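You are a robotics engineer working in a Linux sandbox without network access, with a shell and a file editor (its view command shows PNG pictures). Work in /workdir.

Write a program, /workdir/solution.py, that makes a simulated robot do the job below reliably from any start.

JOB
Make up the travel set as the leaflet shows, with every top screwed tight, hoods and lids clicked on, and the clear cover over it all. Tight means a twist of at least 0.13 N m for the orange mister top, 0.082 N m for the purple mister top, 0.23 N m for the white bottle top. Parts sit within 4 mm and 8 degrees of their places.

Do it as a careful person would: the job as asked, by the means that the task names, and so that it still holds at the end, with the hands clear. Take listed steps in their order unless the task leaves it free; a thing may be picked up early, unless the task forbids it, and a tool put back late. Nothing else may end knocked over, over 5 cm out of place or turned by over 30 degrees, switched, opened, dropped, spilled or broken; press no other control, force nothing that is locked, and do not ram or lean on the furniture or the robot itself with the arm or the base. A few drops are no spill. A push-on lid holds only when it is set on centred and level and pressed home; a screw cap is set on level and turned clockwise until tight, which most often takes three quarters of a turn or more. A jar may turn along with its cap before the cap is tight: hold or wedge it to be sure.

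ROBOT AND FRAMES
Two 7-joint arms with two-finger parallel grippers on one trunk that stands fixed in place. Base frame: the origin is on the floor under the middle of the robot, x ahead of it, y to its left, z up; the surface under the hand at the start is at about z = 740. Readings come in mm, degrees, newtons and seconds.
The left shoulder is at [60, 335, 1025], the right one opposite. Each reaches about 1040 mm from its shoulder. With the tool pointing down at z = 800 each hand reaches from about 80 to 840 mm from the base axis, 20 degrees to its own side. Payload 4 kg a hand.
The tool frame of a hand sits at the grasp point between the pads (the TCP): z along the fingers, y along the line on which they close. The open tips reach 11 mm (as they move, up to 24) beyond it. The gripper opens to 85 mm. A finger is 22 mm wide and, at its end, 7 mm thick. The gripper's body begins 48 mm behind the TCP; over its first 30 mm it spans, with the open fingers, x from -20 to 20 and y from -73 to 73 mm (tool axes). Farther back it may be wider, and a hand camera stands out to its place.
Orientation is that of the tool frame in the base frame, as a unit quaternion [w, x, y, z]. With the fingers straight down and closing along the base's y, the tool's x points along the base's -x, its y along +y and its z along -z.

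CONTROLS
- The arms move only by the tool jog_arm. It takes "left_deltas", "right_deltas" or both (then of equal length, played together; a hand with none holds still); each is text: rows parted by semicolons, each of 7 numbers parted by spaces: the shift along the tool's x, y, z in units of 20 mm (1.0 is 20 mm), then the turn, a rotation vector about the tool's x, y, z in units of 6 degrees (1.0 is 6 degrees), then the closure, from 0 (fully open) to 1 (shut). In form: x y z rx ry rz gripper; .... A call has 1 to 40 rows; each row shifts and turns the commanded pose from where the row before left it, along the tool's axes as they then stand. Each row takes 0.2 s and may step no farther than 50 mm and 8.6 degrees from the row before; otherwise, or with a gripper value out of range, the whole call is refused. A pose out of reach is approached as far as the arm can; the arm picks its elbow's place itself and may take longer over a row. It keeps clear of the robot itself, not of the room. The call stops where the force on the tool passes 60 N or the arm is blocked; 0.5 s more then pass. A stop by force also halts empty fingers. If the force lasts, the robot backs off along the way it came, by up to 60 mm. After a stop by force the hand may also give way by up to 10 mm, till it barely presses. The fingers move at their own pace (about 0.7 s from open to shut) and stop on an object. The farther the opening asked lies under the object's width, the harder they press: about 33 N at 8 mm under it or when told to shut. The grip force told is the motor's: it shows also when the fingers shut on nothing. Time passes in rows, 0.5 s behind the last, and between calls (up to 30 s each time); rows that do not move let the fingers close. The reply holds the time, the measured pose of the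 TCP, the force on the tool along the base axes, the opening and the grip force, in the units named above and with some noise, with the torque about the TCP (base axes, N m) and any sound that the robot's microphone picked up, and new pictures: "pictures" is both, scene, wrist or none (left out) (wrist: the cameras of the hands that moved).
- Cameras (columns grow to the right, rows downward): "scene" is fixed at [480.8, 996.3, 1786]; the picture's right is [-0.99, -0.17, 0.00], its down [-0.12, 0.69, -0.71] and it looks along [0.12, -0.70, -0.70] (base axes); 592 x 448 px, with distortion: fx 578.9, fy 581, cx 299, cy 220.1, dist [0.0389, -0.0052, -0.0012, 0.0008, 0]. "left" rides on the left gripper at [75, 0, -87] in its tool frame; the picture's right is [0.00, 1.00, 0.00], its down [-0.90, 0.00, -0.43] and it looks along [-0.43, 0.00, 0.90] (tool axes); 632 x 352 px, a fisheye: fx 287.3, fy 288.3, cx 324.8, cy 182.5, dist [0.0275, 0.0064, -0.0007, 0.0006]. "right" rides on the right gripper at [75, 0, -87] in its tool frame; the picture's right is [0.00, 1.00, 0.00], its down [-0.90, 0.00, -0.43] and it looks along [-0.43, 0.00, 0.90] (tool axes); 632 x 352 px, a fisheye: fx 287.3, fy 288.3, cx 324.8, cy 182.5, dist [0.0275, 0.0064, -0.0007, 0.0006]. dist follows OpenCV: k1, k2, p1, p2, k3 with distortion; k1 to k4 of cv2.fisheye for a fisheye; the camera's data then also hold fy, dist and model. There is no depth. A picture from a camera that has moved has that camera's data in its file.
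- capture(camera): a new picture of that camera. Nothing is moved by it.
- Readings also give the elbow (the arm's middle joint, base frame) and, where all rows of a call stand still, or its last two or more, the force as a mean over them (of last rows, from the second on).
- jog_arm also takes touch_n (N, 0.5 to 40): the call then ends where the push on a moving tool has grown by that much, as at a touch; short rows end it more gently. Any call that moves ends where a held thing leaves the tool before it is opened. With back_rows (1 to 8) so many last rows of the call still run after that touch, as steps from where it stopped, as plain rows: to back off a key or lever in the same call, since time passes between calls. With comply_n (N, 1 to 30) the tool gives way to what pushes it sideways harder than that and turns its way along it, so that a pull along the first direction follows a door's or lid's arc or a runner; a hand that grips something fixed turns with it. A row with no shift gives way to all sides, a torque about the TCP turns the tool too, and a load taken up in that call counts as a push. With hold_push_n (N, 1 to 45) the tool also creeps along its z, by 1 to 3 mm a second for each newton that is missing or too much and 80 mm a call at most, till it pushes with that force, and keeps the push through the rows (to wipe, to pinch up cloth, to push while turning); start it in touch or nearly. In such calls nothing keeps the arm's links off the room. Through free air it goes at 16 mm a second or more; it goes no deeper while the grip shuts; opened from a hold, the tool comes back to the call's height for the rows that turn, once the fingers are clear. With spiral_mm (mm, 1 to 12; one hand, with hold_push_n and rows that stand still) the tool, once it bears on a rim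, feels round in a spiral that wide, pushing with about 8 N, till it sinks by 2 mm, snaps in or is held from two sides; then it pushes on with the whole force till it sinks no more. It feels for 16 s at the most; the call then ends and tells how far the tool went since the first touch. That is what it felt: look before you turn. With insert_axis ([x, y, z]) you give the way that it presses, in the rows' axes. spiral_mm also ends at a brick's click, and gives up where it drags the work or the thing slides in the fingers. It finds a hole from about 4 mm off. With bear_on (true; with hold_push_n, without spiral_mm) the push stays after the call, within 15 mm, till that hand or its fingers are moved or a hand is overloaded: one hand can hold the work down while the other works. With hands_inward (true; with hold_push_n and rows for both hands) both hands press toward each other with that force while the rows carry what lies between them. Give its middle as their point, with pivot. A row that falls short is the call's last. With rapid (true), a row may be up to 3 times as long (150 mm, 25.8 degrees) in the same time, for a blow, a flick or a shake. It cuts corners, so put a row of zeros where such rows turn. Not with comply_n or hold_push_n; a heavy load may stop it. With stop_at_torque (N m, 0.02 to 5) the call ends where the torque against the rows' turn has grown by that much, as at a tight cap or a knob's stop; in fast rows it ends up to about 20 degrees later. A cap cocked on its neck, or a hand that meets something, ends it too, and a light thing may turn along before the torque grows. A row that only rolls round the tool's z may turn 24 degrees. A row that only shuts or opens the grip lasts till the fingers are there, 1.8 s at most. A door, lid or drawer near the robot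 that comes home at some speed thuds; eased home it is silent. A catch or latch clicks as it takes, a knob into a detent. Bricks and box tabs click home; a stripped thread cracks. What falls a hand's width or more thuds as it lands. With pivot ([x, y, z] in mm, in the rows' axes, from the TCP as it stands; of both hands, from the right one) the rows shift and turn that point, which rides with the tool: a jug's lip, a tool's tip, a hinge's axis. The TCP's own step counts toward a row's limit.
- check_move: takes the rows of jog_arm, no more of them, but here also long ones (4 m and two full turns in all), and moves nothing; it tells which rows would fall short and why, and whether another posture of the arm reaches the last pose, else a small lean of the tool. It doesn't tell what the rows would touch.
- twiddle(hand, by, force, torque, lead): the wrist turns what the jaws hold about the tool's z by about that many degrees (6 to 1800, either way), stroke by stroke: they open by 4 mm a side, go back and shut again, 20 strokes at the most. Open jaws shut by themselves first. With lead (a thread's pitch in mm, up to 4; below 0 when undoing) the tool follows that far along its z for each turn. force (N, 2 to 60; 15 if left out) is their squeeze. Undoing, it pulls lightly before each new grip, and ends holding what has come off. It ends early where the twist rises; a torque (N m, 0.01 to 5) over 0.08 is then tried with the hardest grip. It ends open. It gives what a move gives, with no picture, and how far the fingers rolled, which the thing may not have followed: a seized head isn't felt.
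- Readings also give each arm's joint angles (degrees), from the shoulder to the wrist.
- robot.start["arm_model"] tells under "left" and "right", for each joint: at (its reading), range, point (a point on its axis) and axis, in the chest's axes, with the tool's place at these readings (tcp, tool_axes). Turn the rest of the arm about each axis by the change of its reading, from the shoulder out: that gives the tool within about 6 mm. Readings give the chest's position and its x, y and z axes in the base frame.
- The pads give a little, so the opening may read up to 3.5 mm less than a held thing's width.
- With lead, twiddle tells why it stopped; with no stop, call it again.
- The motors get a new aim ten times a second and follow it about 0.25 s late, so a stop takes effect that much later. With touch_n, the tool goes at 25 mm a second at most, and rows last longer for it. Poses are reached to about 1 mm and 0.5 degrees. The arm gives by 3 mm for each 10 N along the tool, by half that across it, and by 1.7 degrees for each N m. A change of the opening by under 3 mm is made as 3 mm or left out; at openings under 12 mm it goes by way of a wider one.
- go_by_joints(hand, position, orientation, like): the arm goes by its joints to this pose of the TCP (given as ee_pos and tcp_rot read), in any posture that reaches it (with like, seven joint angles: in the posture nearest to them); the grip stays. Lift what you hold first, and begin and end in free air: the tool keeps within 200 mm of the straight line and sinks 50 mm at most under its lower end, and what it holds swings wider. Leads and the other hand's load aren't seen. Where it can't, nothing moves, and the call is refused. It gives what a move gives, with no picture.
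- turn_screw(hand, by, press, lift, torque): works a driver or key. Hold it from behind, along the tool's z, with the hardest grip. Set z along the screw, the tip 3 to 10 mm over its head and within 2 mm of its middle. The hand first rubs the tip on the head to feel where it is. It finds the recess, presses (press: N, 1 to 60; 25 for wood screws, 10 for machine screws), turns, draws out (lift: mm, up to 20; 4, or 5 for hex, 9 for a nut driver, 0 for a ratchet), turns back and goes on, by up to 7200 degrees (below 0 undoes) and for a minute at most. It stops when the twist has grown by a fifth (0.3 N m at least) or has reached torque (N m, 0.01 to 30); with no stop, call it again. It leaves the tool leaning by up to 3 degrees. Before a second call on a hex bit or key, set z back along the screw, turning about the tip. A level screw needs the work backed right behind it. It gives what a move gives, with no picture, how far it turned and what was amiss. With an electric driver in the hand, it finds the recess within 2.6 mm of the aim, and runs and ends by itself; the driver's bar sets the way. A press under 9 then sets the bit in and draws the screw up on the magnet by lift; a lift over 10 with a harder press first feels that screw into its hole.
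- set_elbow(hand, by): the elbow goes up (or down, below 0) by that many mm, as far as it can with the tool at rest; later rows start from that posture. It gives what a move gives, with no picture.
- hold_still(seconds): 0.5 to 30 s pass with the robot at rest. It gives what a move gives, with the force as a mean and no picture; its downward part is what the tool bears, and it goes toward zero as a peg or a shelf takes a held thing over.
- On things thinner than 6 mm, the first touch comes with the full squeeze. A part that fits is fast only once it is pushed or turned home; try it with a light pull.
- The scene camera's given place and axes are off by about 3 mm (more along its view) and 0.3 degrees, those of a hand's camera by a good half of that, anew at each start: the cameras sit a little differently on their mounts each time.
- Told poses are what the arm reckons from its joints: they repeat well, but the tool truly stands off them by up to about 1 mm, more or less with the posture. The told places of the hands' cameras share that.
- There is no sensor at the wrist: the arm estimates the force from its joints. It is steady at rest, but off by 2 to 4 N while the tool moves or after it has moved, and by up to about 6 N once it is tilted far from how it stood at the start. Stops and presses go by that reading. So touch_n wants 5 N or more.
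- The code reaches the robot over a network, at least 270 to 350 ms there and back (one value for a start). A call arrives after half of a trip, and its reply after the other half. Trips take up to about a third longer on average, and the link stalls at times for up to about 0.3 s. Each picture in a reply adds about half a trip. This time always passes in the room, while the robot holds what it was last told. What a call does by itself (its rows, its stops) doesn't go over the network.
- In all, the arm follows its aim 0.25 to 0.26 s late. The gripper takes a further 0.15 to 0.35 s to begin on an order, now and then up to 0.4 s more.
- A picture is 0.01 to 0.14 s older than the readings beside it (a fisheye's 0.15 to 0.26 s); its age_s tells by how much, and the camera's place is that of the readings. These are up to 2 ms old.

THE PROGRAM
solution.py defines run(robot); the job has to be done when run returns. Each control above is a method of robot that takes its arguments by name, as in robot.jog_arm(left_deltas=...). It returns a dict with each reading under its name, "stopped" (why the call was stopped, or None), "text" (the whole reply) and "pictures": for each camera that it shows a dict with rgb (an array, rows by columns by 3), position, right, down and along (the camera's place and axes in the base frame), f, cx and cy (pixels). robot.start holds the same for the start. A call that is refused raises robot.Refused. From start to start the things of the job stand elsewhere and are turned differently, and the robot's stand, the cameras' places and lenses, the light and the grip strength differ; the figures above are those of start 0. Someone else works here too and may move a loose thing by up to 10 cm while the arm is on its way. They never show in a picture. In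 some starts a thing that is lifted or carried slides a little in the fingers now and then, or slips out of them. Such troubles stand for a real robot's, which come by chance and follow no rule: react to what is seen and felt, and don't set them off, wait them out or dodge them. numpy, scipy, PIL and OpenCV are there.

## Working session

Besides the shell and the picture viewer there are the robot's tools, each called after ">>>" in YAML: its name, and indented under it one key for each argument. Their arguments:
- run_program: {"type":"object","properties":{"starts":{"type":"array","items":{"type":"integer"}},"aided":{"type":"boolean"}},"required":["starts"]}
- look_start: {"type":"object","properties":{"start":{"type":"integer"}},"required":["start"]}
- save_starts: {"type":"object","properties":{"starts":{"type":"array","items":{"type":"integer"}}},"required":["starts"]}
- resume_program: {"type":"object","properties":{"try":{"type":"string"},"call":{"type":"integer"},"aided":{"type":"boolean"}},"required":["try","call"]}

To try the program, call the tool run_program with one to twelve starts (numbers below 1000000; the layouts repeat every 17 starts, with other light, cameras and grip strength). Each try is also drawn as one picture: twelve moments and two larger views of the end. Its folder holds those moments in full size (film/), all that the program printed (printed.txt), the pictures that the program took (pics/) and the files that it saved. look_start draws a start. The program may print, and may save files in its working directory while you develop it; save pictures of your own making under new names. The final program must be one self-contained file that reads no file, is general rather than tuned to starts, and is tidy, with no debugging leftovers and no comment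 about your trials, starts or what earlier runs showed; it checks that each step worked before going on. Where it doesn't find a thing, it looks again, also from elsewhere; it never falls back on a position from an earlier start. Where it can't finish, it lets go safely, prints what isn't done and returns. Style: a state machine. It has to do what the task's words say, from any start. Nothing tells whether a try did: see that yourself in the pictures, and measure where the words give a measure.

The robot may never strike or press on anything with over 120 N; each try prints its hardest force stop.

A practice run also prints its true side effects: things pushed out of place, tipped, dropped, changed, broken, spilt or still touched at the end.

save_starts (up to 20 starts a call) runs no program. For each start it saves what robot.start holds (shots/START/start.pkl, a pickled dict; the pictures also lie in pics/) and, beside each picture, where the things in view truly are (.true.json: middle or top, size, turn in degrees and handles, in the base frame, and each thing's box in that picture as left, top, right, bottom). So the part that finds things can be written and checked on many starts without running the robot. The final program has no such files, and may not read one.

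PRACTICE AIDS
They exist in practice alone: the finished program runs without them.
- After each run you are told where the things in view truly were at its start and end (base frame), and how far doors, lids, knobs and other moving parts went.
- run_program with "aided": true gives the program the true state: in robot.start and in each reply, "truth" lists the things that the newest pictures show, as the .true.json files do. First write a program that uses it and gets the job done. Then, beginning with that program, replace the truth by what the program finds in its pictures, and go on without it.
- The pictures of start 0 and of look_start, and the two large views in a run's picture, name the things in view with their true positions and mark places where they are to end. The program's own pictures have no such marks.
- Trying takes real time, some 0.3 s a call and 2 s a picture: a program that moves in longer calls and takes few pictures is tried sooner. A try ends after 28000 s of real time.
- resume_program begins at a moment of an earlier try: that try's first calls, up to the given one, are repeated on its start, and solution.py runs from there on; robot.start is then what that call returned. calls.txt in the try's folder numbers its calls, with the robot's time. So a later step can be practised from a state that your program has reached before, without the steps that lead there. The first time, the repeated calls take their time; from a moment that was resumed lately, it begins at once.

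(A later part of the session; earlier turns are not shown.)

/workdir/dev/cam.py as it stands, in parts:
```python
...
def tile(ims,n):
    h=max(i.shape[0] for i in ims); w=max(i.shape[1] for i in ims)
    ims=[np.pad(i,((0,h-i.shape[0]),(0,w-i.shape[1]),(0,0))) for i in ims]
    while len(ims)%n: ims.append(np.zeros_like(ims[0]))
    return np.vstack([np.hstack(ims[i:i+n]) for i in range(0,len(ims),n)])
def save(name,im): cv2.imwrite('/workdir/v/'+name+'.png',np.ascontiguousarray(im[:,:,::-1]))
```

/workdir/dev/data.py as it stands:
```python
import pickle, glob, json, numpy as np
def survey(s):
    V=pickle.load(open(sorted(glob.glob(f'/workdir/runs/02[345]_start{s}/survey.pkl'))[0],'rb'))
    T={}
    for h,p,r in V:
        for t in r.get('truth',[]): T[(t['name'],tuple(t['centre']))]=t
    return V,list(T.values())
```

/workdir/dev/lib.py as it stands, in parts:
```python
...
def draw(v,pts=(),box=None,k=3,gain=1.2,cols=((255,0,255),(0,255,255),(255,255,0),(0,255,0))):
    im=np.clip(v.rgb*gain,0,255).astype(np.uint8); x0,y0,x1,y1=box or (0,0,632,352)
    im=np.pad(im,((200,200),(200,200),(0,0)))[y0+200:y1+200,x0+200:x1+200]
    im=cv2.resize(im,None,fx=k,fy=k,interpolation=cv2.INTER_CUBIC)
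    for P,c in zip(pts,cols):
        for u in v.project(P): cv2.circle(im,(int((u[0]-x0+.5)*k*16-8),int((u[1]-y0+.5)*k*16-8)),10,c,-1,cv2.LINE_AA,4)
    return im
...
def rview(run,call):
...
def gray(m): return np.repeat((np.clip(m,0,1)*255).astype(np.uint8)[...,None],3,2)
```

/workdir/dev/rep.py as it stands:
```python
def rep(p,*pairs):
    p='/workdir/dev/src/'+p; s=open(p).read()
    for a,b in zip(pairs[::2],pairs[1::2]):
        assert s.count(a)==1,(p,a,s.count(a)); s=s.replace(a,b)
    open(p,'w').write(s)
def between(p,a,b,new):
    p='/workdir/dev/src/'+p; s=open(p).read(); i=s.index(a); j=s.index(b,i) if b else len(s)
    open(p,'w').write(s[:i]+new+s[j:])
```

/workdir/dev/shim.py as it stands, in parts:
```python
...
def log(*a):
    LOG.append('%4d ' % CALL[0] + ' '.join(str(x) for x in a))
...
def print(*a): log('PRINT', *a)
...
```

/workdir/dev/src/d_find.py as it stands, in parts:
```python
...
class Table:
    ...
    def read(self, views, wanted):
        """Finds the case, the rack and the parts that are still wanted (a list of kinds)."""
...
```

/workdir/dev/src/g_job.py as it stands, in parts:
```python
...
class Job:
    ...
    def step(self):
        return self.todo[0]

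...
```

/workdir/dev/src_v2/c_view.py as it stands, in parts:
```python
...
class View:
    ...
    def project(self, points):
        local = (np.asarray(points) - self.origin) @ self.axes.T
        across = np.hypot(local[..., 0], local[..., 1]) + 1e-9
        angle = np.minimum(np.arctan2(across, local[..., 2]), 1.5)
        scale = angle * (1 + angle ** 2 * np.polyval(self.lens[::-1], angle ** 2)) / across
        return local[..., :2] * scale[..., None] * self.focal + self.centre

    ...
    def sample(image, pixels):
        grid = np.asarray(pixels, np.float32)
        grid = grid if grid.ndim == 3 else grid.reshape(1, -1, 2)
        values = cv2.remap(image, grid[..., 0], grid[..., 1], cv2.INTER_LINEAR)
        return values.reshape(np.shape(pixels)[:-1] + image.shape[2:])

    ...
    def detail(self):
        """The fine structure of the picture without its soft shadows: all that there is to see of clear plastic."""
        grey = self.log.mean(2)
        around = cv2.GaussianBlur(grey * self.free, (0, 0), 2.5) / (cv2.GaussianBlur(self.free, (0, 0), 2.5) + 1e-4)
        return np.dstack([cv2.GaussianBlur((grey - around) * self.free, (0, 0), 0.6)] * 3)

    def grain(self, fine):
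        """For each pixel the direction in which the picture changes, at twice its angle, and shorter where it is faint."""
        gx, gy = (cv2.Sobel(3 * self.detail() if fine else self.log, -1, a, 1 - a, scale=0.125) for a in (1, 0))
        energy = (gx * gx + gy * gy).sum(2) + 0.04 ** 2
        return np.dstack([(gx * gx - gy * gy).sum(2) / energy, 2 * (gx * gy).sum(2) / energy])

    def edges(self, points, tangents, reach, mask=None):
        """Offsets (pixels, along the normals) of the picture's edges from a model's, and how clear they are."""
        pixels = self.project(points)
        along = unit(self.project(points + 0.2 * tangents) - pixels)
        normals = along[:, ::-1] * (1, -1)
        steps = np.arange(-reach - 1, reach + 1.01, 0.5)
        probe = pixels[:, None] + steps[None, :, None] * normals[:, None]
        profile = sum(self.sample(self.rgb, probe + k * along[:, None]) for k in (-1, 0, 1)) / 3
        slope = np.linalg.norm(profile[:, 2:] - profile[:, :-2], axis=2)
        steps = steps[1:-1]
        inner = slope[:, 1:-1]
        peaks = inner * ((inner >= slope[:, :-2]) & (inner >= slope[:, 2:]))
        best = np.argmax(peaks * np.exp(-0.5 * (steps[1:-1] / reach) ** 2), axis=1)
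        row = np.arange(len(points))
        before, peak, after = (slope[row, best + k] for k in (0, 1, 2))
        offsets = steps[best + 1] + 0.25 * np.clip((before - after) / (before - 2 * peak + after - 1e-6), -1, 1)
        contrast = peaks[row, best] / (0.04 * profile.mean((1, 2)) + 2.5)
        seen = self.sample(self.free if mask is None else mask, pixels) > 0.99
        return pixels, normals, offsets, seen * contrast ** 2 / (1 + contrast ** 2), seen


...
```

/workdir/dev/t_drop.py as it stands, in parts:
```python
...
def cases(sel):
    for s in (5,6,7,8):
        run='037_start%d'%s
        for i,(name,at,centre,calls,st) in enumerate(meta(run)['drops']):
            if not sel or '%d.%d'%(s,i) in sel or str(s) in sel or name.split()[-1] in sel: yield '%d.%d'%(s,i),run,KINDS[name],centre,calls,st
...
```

```bash
cd /workdir; grep -h -B7 -A1 '!! TROUBLE' runs/038_start15/log.txt | head -22 | cut -c1-230; echo; grep -B8 '!! TROUBLE screw it' runs/038_start9/log.txt runs/038_start11/log.txt -h | cut -c1-230
```

```text
 635   . jog r 1663s [702.19 -54.4  846.13] h23.7 l18.6 r-0.3 F [0.3, -0.1, -2.1] o 20.8 0.0 J   
 635 == check dropper at well 9
 636   . jog r 1665s [702.51 -54.19 899.92] h23.6 l18.6 r0.1 F [0.7, 0.4, -1.0] o 20.8 0.1 J   
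 637   . jog r 1667s [702.6  -53.49 900.01] h23.8 l36.9 r0.1 F [0.9, -0.4, -3.5] o 36.9 0.1 J   
 637     truth travel case [736, 26] y-91 t0 [740, 770]; dropper [705, -51] y-92 t4 [747, 834]
 637     case case(734.4,25.4,740.0 y-91.2 ax0.0,0.0) s0.88
 637     fit dropper(701.7,-53.9,748.0 y-91.2 ax0.0,0.0) -> dropper(703.2,-53.6,748.0 y-91.2 ax-0.0,-0.0) top [703.11 -53.66 833.  ] s0.20
 637 !! TROUBLE check the dropper does not stand in its place
 637 PRINT check: the dropper does not stand in its place
--
 652     world ['case(735.1,25.3,740.0 y-91.3 ax0.0,0.0)', 'rack(750.0,-308.0,740.0 y-120.0 ax0.0,0.0)', 'spatula(735.5,-333.3,746.0 y-120.0 ax0.0,0.0)', 'cover(711.0,424.0,740.0 y0.0 ax0.0,0.0)', 'mister bo(768.8,144.6,748.0 y-91
 652 == fasten dropper at well 9
 652 == check dropper at well 9
 653   . jog r 1716s [701.81 -53.37 900.92] h23.9 l37.1 r-0.0 F [0.7, -1.0, -1.8] o 37.7 0.0 J   
 653     truth travel case [736, 26] y-91 t0 [740, 770]; dropper [705, -51] y-92 t4 [747, 834]
 653     case case(735.1,25.3,740.0 y-91.3 ax0.0,0.0) s0.87
 653     fit dropper(702.4,-54.0,748.0 y-91.2 ax0.0,0.0) -> dropper(702.7,-54.8,748.0 y-91.2 ax-0.0,0.0) top [702.65 -54.77 833.  ] s0.17
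 653 !! TROUBLE check the dropper does not stand in its place
 653 PRINT check: the dropper does not stand in its place
--
 669   . jog l 1757s [509.86  65.56 918.62] h-12.0 l25.0 r-0.1 F [0.6, -0.3, -0.1] o 85.3 0.0 J   
 669     truth travel case [736, 26] y-91 t0 [740, 770]; dropper [705, -51] y-92 t4 [747, 834]

 337   . jog r 870s [700.38  29.66 840.03] h102.3 l52.1 r0.1 F [0.3, 1.8, -2.0] o 34.3 0.1 J   
 338   . jog r 873s [701.48  31.16 839.9 ] h58.3 l52.5 r0.7 F [4.5, 4.7, 2.6] o 26.4 30.0 J   
 338     stroke 495 twist 0.75 [1.07 2.73 3.9 ]
 339   . jog r 876s [700.31  28.17 843.67] h83.9 l51.7 r0.1 F [0.6, 0.7, -1.4] o 33.7 0.1 J   
 340   . jog r 877s [699.93  28.15 950.75] h83.9 l51.7 r0.2 F [1.4, -0.2, -2.3] o 33.7 0.0 J   
 341   . jog r 879s [ 684.42 -121.32  990.28] h83.9 l51.8 r0.2 F [1.0, 1.4, -1.7] o 33.7 0.0 J   
 342   . jog l 881s [696.38  29.67 795.6 ] h-10.9 l70.0 r-0.1 F [1.9, -0.6, -2.6] o 45.6 0.0 J   
 343   . jog l 883s [697.06  29.97 950.17] h-10.9 l69.9 r-0.0 F [2.6, 0.7, -2.4] o 45.6 0.1 J   
 344 !! TROUBLE screw it found no way there; nothing moved
--
 152   . jog r 346s [765.39 179.74 859.54] h36.3 l37.2 r0.4 F [-1.6, 0.7, 0.3] o 24.0 36.9 J   
 153   . jog r 348s [765.68 179.76 845.85] h36.3 l37.2 r0.3 F [-2.5, -0.5, 4.9] o 24.0 37.2 J  {'touch_n': 6} 
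 153 == release orange mister top at well 1
 154   . jog r 350s [765.47 179.16 842.04] h36.4 l37.2 r0.3 F [-2.0, -0.6, -0.3] o 31.2 0.2 J   
 155   . jog r 351s [765.05 179.84 871.76] h36.3 l37.4 r-0.1 F [-2.1, 0.3, 0.8] o 31.2 0.0 J   
 155 == fasten orange mister top at well 1
 155 == screw orange mister top at well 1
 156   . jog r 353s [764.62 179.81 949.93] h36.4 l37.1 r-0.1 F [-1.8, 1.0, -1.7] o 31.2 0.1 J   
 157 !! TROUBLE screw it found no way there; nothing moved
```

```bash
cd /workdir; cat > dev/slides.py <<'EOF'
import re,sys,glob
for d in sorted(glob.glob('/workdir/runs/%s*'%sys.argv[1]),key=lambda d:int(d.split('start')[1])):
    L=open(d+'/log.txt').read().split('\n'); st=None; out=[]
    for i,l in enumerate(L):
        m=re.search(r'== (\w+) (.*)',l)
        if m: st,step=m.groups()
        if st=='aim' and ' truth ' in l:
            for t in l.split('truth ')[1].split('; '):
                m=re.match(r'(.*) \[(\d+), (-?\d+)\] y(-?\d+) t(\d+) \[(\d+), (\d+)\]',t)
                if m and int(m.group(5))>=2 and int(m.group(6))>765 and (step.split()[0] in m.group(1) or 'lid' in step or 'cover' in step or 'spat' in step or 'funnel' in step):
                    f=next((x for x in L[i:i+3] if ' fit ' in x),'')
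                    out.append('%s %s t%s %s'%(l.split()[0],step[:18],m.group(5),f[f.rfind('ax'):].split('top')[0]+f[-5:]))
    print(d.split('_')[-1],'|'.join(out))
EOF
python dev/slides.py 038; grep -h "stroke" runs/038_start5/log.txt | head -26 | cut -c1-70; grep -h -B3 'TROUBLE approach' runs/038_start{5,7,9,16}/log.txt | cut -c1-330
```

```text
start5 
start6 195 purple mister top  t4 ax-0.7,-0.2) s0.75
start7 
start8 
start9 
start10 
start11 
start12 
start13 
start14 
start15 
start16 
 152     stroke 0 twist 0.12 [ 1.18 -0.34  3.77]
 154     stroke 40 twist 0.11 [ 1.54 -0.4   4.29]
 156     stroke 80 twist 0.05 [1.1  0.06 4.13]
 158     stroke 120 twist -0.19 [ 0.83 -0.11  4.89]
 160     stroke 160 twist -0.08 [ 1.23 -0.86  4.36]
 162     stroke 200 twist -0.18 [ 1.22 -0.47  4.15]
 164     stroke 240 twist -0.17 [ 1.44 -0.08  3.88]
 166     stroke 280 twist -0.08 [ 1.   -0.36  4.36]
 168     stroke 320 twist -0.18 [ 0.57 -0.23  4.47]
 170     stroke 360 twist -0.14 [ 0.75 -0.6   3.49]
 172     stroke 400 twist -0.20 [0.92 0.21 4.48]
 174     stroke 440 twist 0.27 [1.01 0.01 4.69]
 176     stroke 480 twist 0.23 [2.31 1.51 5.17]
 178     stroke 520 twist 0.27 [1.61 0.59 4.64]
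 180     stroke 560 twist 0.23 [1.76 1.18 4.18]
 182     stroke 600 twist 0.28 [1.73 1.28 4.15]
 184     stroke 640 twist 0.23 [1.17 1.1  4.3 ]
 186     stroke 680 twist 0.23 [1.8  1.43 4.67]
 188     stroke 720 twist 0.22 [1.68 1.14 4.55]
 190     stroke 760 twist 0.32 [1.18 0.64 3.87]
 225     stroke 0 twist 0.40 [1.26 0.68 4.79]
 227     stroke 38 twist 0.40 [1.42 0.99 4.74]
 295     stroke 0 twist 0.00 [ 0.73 -0.29  3.76]
 297     stroke 32 twist 0.01 [ 0.42 -0.79  3.4 ]
 299     stroke 65 twist -0.05 [ 0.67 -0.59  4.18]
 301     stroke 98 twist -0.07 [ 0.56 -0.28  4.75]
 387   . jog l 1009s [ 601.84 -163.27  786.01] h-18.8 l36.9 r-0.3 F [-2.1, -1.3, 1.7] o 40.7 0.1 J   
 387     truth travel case [730, 42] y-96 t0 [740, 770]; orange mister [774, 158] y-143 t0 [756, 862]; purple mister [768, 99] y-164 t0 [756, 862]
 387     fit white bot(600.7,-172.9,740.0 y0.0 ax0.0,0.0) -> white bot(601.5,-174.2,740.0 y-0.0 ax0.0,-0.0) top [ 601.46 -174.17  762.  ] s0.12
 387 !! TROUBLE approach the white bottle top is not where it was seen
--
 438   . jog r 1219s [ 602.18 -344.2   786.36] h-1.4 l37.3 r0.1 F [-0.4, 3.0, -1.2] o 39.5 0.1 J   
 438     truth travel case [741, 56] y-99 t0 [740, 770]; orange mister [790, 170] y-174 t0 [756, 862]; purple mister [782, 110] y-175 t0 [756, 862]
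 438     fit white bot(600.6,-346.5,740.0 y0.0 ax0.0,0.0) -> white bot(600.9,-346.3,740.0 y-0.0 ax0.0,0.0) top [ 600.89 -346.3   762.  ] s0.01
 438 !! TROUBLE approach the white bottle top is not where it was seen
--
 387   . jog r 1019s [ 665.92 -234.02  786.21] h9.4 l37.0 r0.0 F [1.4, 0.9, -1.8] o 39.6 0.2 J   
 387     truth travel case [670, 29] y-91 t0 [740, 770]; orange mister [702, 148] y-138 t0 [756, 862]; purple mister [701, 88] y-145 t0 [756, 862]
 387     fit white bot(651.7,-229.0,740.0 y0.0 ax0.0,0.0) -> white bot(651.3,-229.2,740.0 y0.0 ax-0.0,-0.0) top [ 651.31 -229.2   762.  ] s0.08
 387 !! TROUBLE approach the white bottle top is not where it was seen
--
 639   . jog l 1601s [819.53 245.57 775.02] h-6.8 l25.0 r0.1 F [0.5, -0.9, 1.6] o 58.5 0.1 J   
 639     truth travel case [725, 38] y-85 t0 [740, 770]
 639     fit pot lid(833.8,244.3,740.0 y0.0 ax0.0,0.0) -> pot lid(832.8,244.5,740.0 y0.0 ax-0.0,0.0) top [832.82 244.45 751.  ] s0.07
 639 !! TROUBLE approach the pot lid is not where it was seen
```

```bash
cd /workdir; for s in 5 7 9; do grep -h ' world ' runs/038_start$s/log.txt | while read l; do echo "$s: ${l:0:5} $(echo $l | grep -o "white bot([0-9.,-]*" | tr '\n' ' ')"; done; done;  grep -h ' world ' runs/038_start16/log.txt | while read l; do echo "${l:0:5} $(echo $l | grep -o "pot lid([0-9.,-]*" | tr '\n' ' ')"; done; cat > dev/t1.py <<'EOF'
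exec(open('/workdir/dev/lib.py').read())
save('a',tile([draw(rview('038_start%d'%s,c),[],None,1) for s,cs in ((5,(386,387)),(7,(437,438)),(9,(386,387)),(16,(638,639))) for c in cs],2))
EOF
python dev/t1.py
```

```text
5: 13    white bot(554.0,-156.0,740.0 white bot(520.0,-246.0,740.0 white bot(600.0,-164.0,740.0 
5: 210   white bot(602.0,-164.0,740.0 white bot(520.0,-246.0,740.0 white bot(554.0,-156.0,740.0 
5: 402   white bot(554.0,-156.0,740.0 white bot(520.0,-248.0,740.0 white bot(626.0,-258.0,740.0 
7: 13    white bot(548.0,-188.0,740.0 white bot(602.0,-344.0,740.0 white bot(558.0,-268.0,740.0 
7: 453   white bot(634.0,-278.0,740.0 white bot(771.6,51.3,821.0 white bot(762.3,-7.9,821.0 
9: 13    white bot(546.0,-152.0,740.0 white bot(666.0,-234.0,740.0 white bot(576.0,-328.0,740.0 
9: 360   white bot(666.0,-234.0,740.0 white bot(576.0,-330.0,740.0 white bot(700.2,28.8,825.0 
9: 402   white bot(584.0,-286.0,740.0 white bot(576.0,-330.0,740.0 white bot(700.4,29.2,821.0 
13    pot lid(820.0,246.0,740.0 pot lid(658.0,260.0,740.0 
654   pot lid(842.0,172.0,740.0 pot lid(685.6,145.2,779.0 
```

View /workdir/v/a.png

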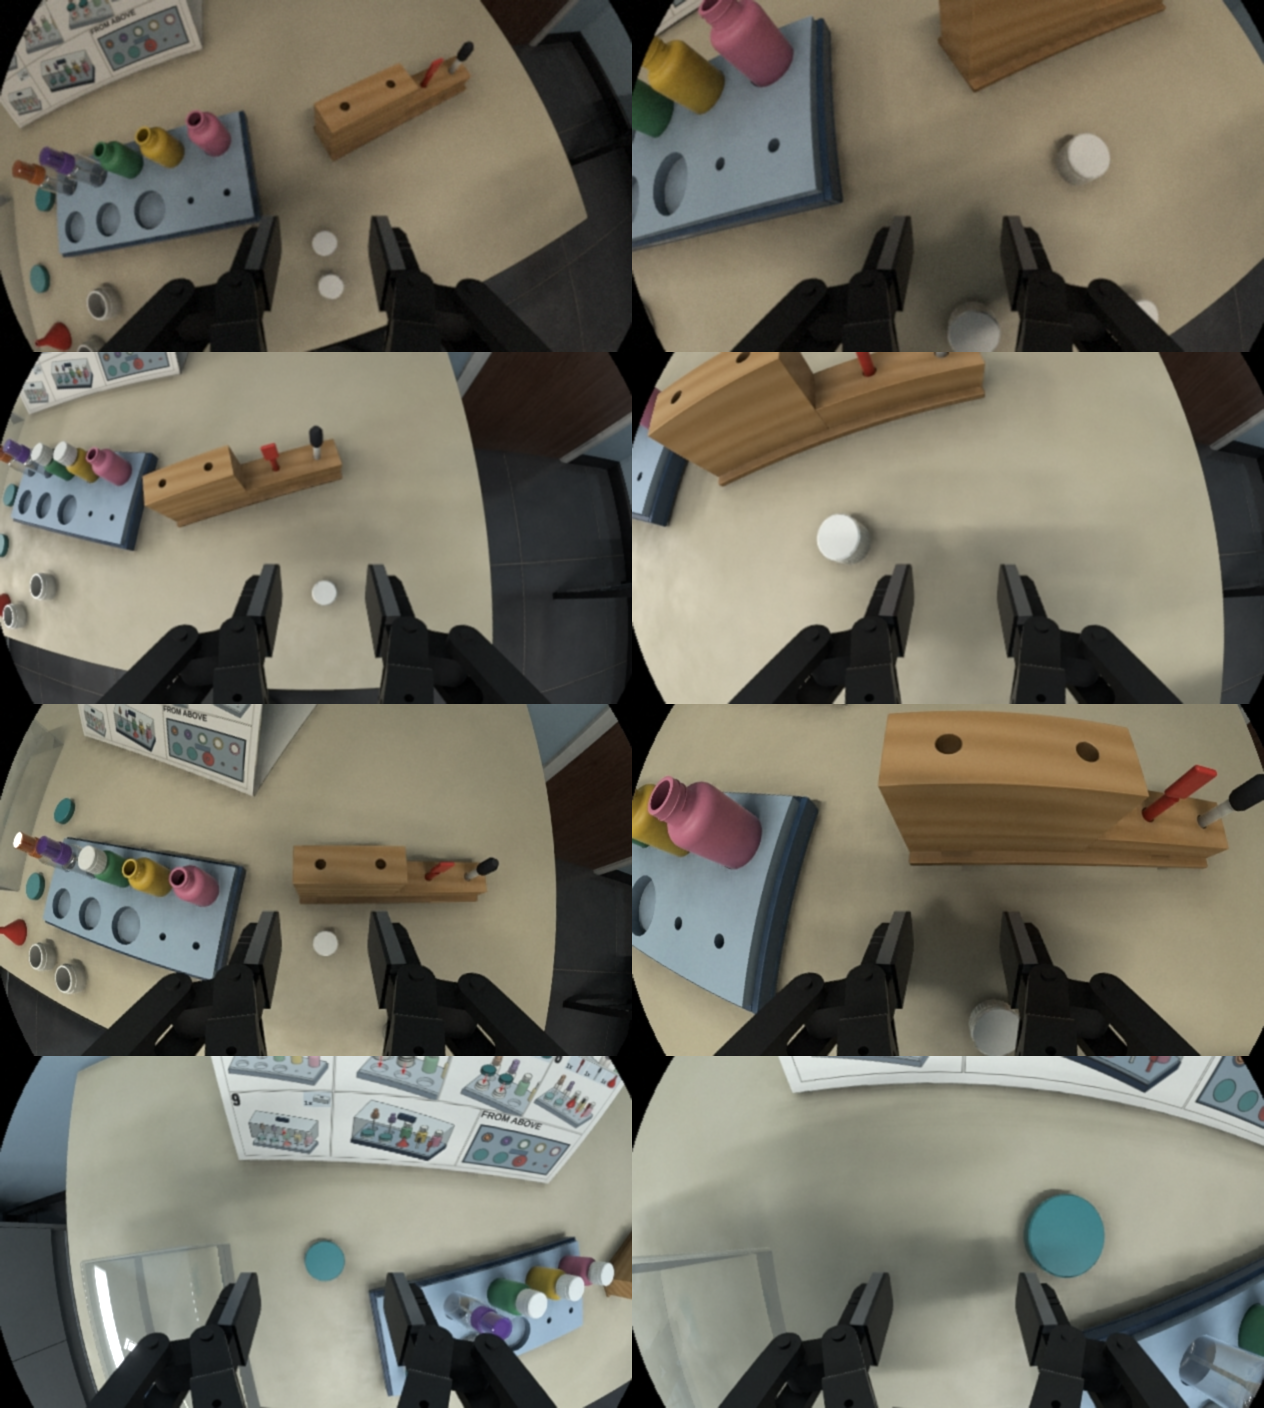

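```bash
cd /workdir/dev; cat > p.py <<'EOF'
exec(open('/workdir/dev/rep.py').read())
between('c_view.py','    def grain(','    def edges(','''    def grain(self, fine):
        """The crests of the picture's edges: each one's direction at twice its angle, shorter where it is faint."""
        gx, gy = (cv2.Sobel(3 * self.detail() if fine else self.log, -1, a, 1 - a, scale=0.125) for a in (1, 0))
        doubled = np.dstack([(gx * gx - gy * gy).sum(2), 2 * (gx * gy).sum(2)])
        energy, angle = np.linalg.norm(doubled, axis=2), np.arctan2(doubled[..., 1], doubled[..., 0]) / 2
        pixels, across = np.dstack(np.indices(energy.shape)[::-1]), np.dstack([np.cos(angle), np.sin(angle)])
        crest = energy >= np.maximum(self.sample(energy, pixels + across), self.sample(energy, pixels - across))
        return doubled * (crest / (energy + 0.025 ** 2 + 4 * np.median(energy[self.framed > 0])))[..., None]

''')
EOF
python p.py; cat > t1.py <<'EOF'
exec(open('/workdir/dev/t_drop.py').read().split("if __name__")[0])
ims=[]
for tag,run,kind,centre,calls,st in cases(['5.0','6.0','7.0','8.0','7.7','5.2','6.2','8.2']):
    v=rview(run,calls[1][0]); u=v.project(centre).round().astype(int); r=75; b=(u[0]-r,u[1]-r,u[0]+r,u[1]+r)
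    crop=lambda m:cv2.resize(np.pad(m,((200,200),(200,200),(0,0)))[b[1]+200:b[3]+200,b[0]+200:b[2]+200],None,fx=2,fy=2)
    ims+=[draw(v,[],b,2,1.3),crop(gray(np.linalg.norm(v.grain(False),axis=2))),crop(gray(np.linalg.norm(v.grain(True),axis=2)))]; print(tag,kind.name)
save('a',tile(ims,6))
EOF
python t1.py
```

```text
5.0 mister bottle
5.2 orange hood
6.0 mister bottle
6.2 orange hood
7.0 mister bottle
7.7 purple hood
8.0 mister bottle
8.2 orange hood
```

View /workdir/v/a.png

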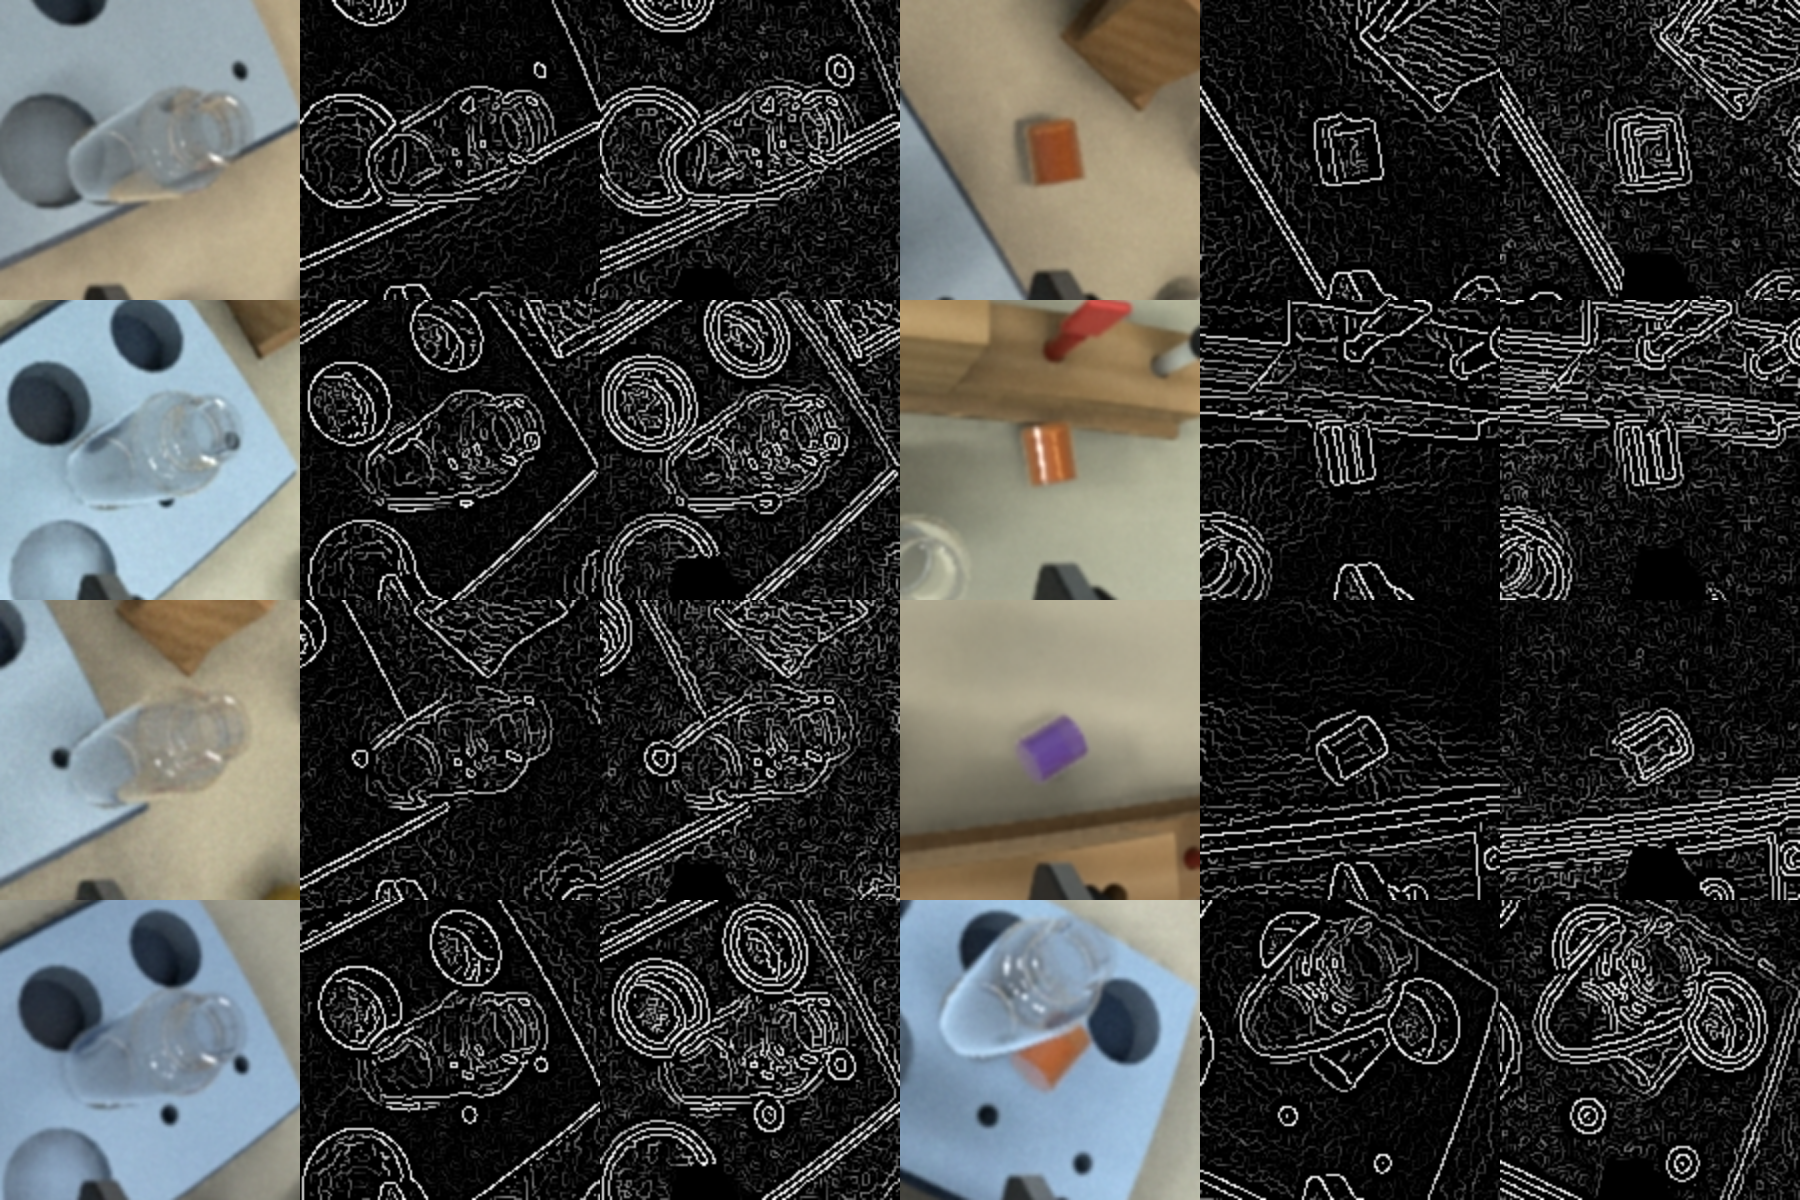

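```bash
cd /workdir/dev; cat > t1.py <<'EOF'
exec(open('/workdir/dev/t_drop.py').read().split("if __name__")[0])
ims=[]
for tag,run,kind,centre,calls,st in cases(['hood']):
    print(tag,kind.name,[ (x['tilt'],x['yaw']) for x in calls[0][1] if x['name'].split()[0]==kind.colour and 'hood' in x['name']])
    for c,_ in calls:
        v=rview(run,c); u=np.clip(v.project(centre).round().astype(int),0,600); r=30; b=(u[0]-r,u[1]-r,u[0]+r,u[1]+r)
        im=draw(v,[],b,3.5,1.5); ims.append(np.pad(im,((0,210-im.shape[0]),(0,210-im.shape[1]),(0,0))))
save('a',tile(ims,8))
EOF
python t1.py
```

```text
5.2 orange hood [(90, -120.0)]
5.10 purple hood [(0, -121.0)]
6.2 orange hood [(90, -80.0)]
7.2 orange hood [(0, -92.0)]
7.7 purple hood [(90, 39.0)]
8.2 orange hood [(90, 70.0)]
8.10 purple hood [(90, -158.0)]
```

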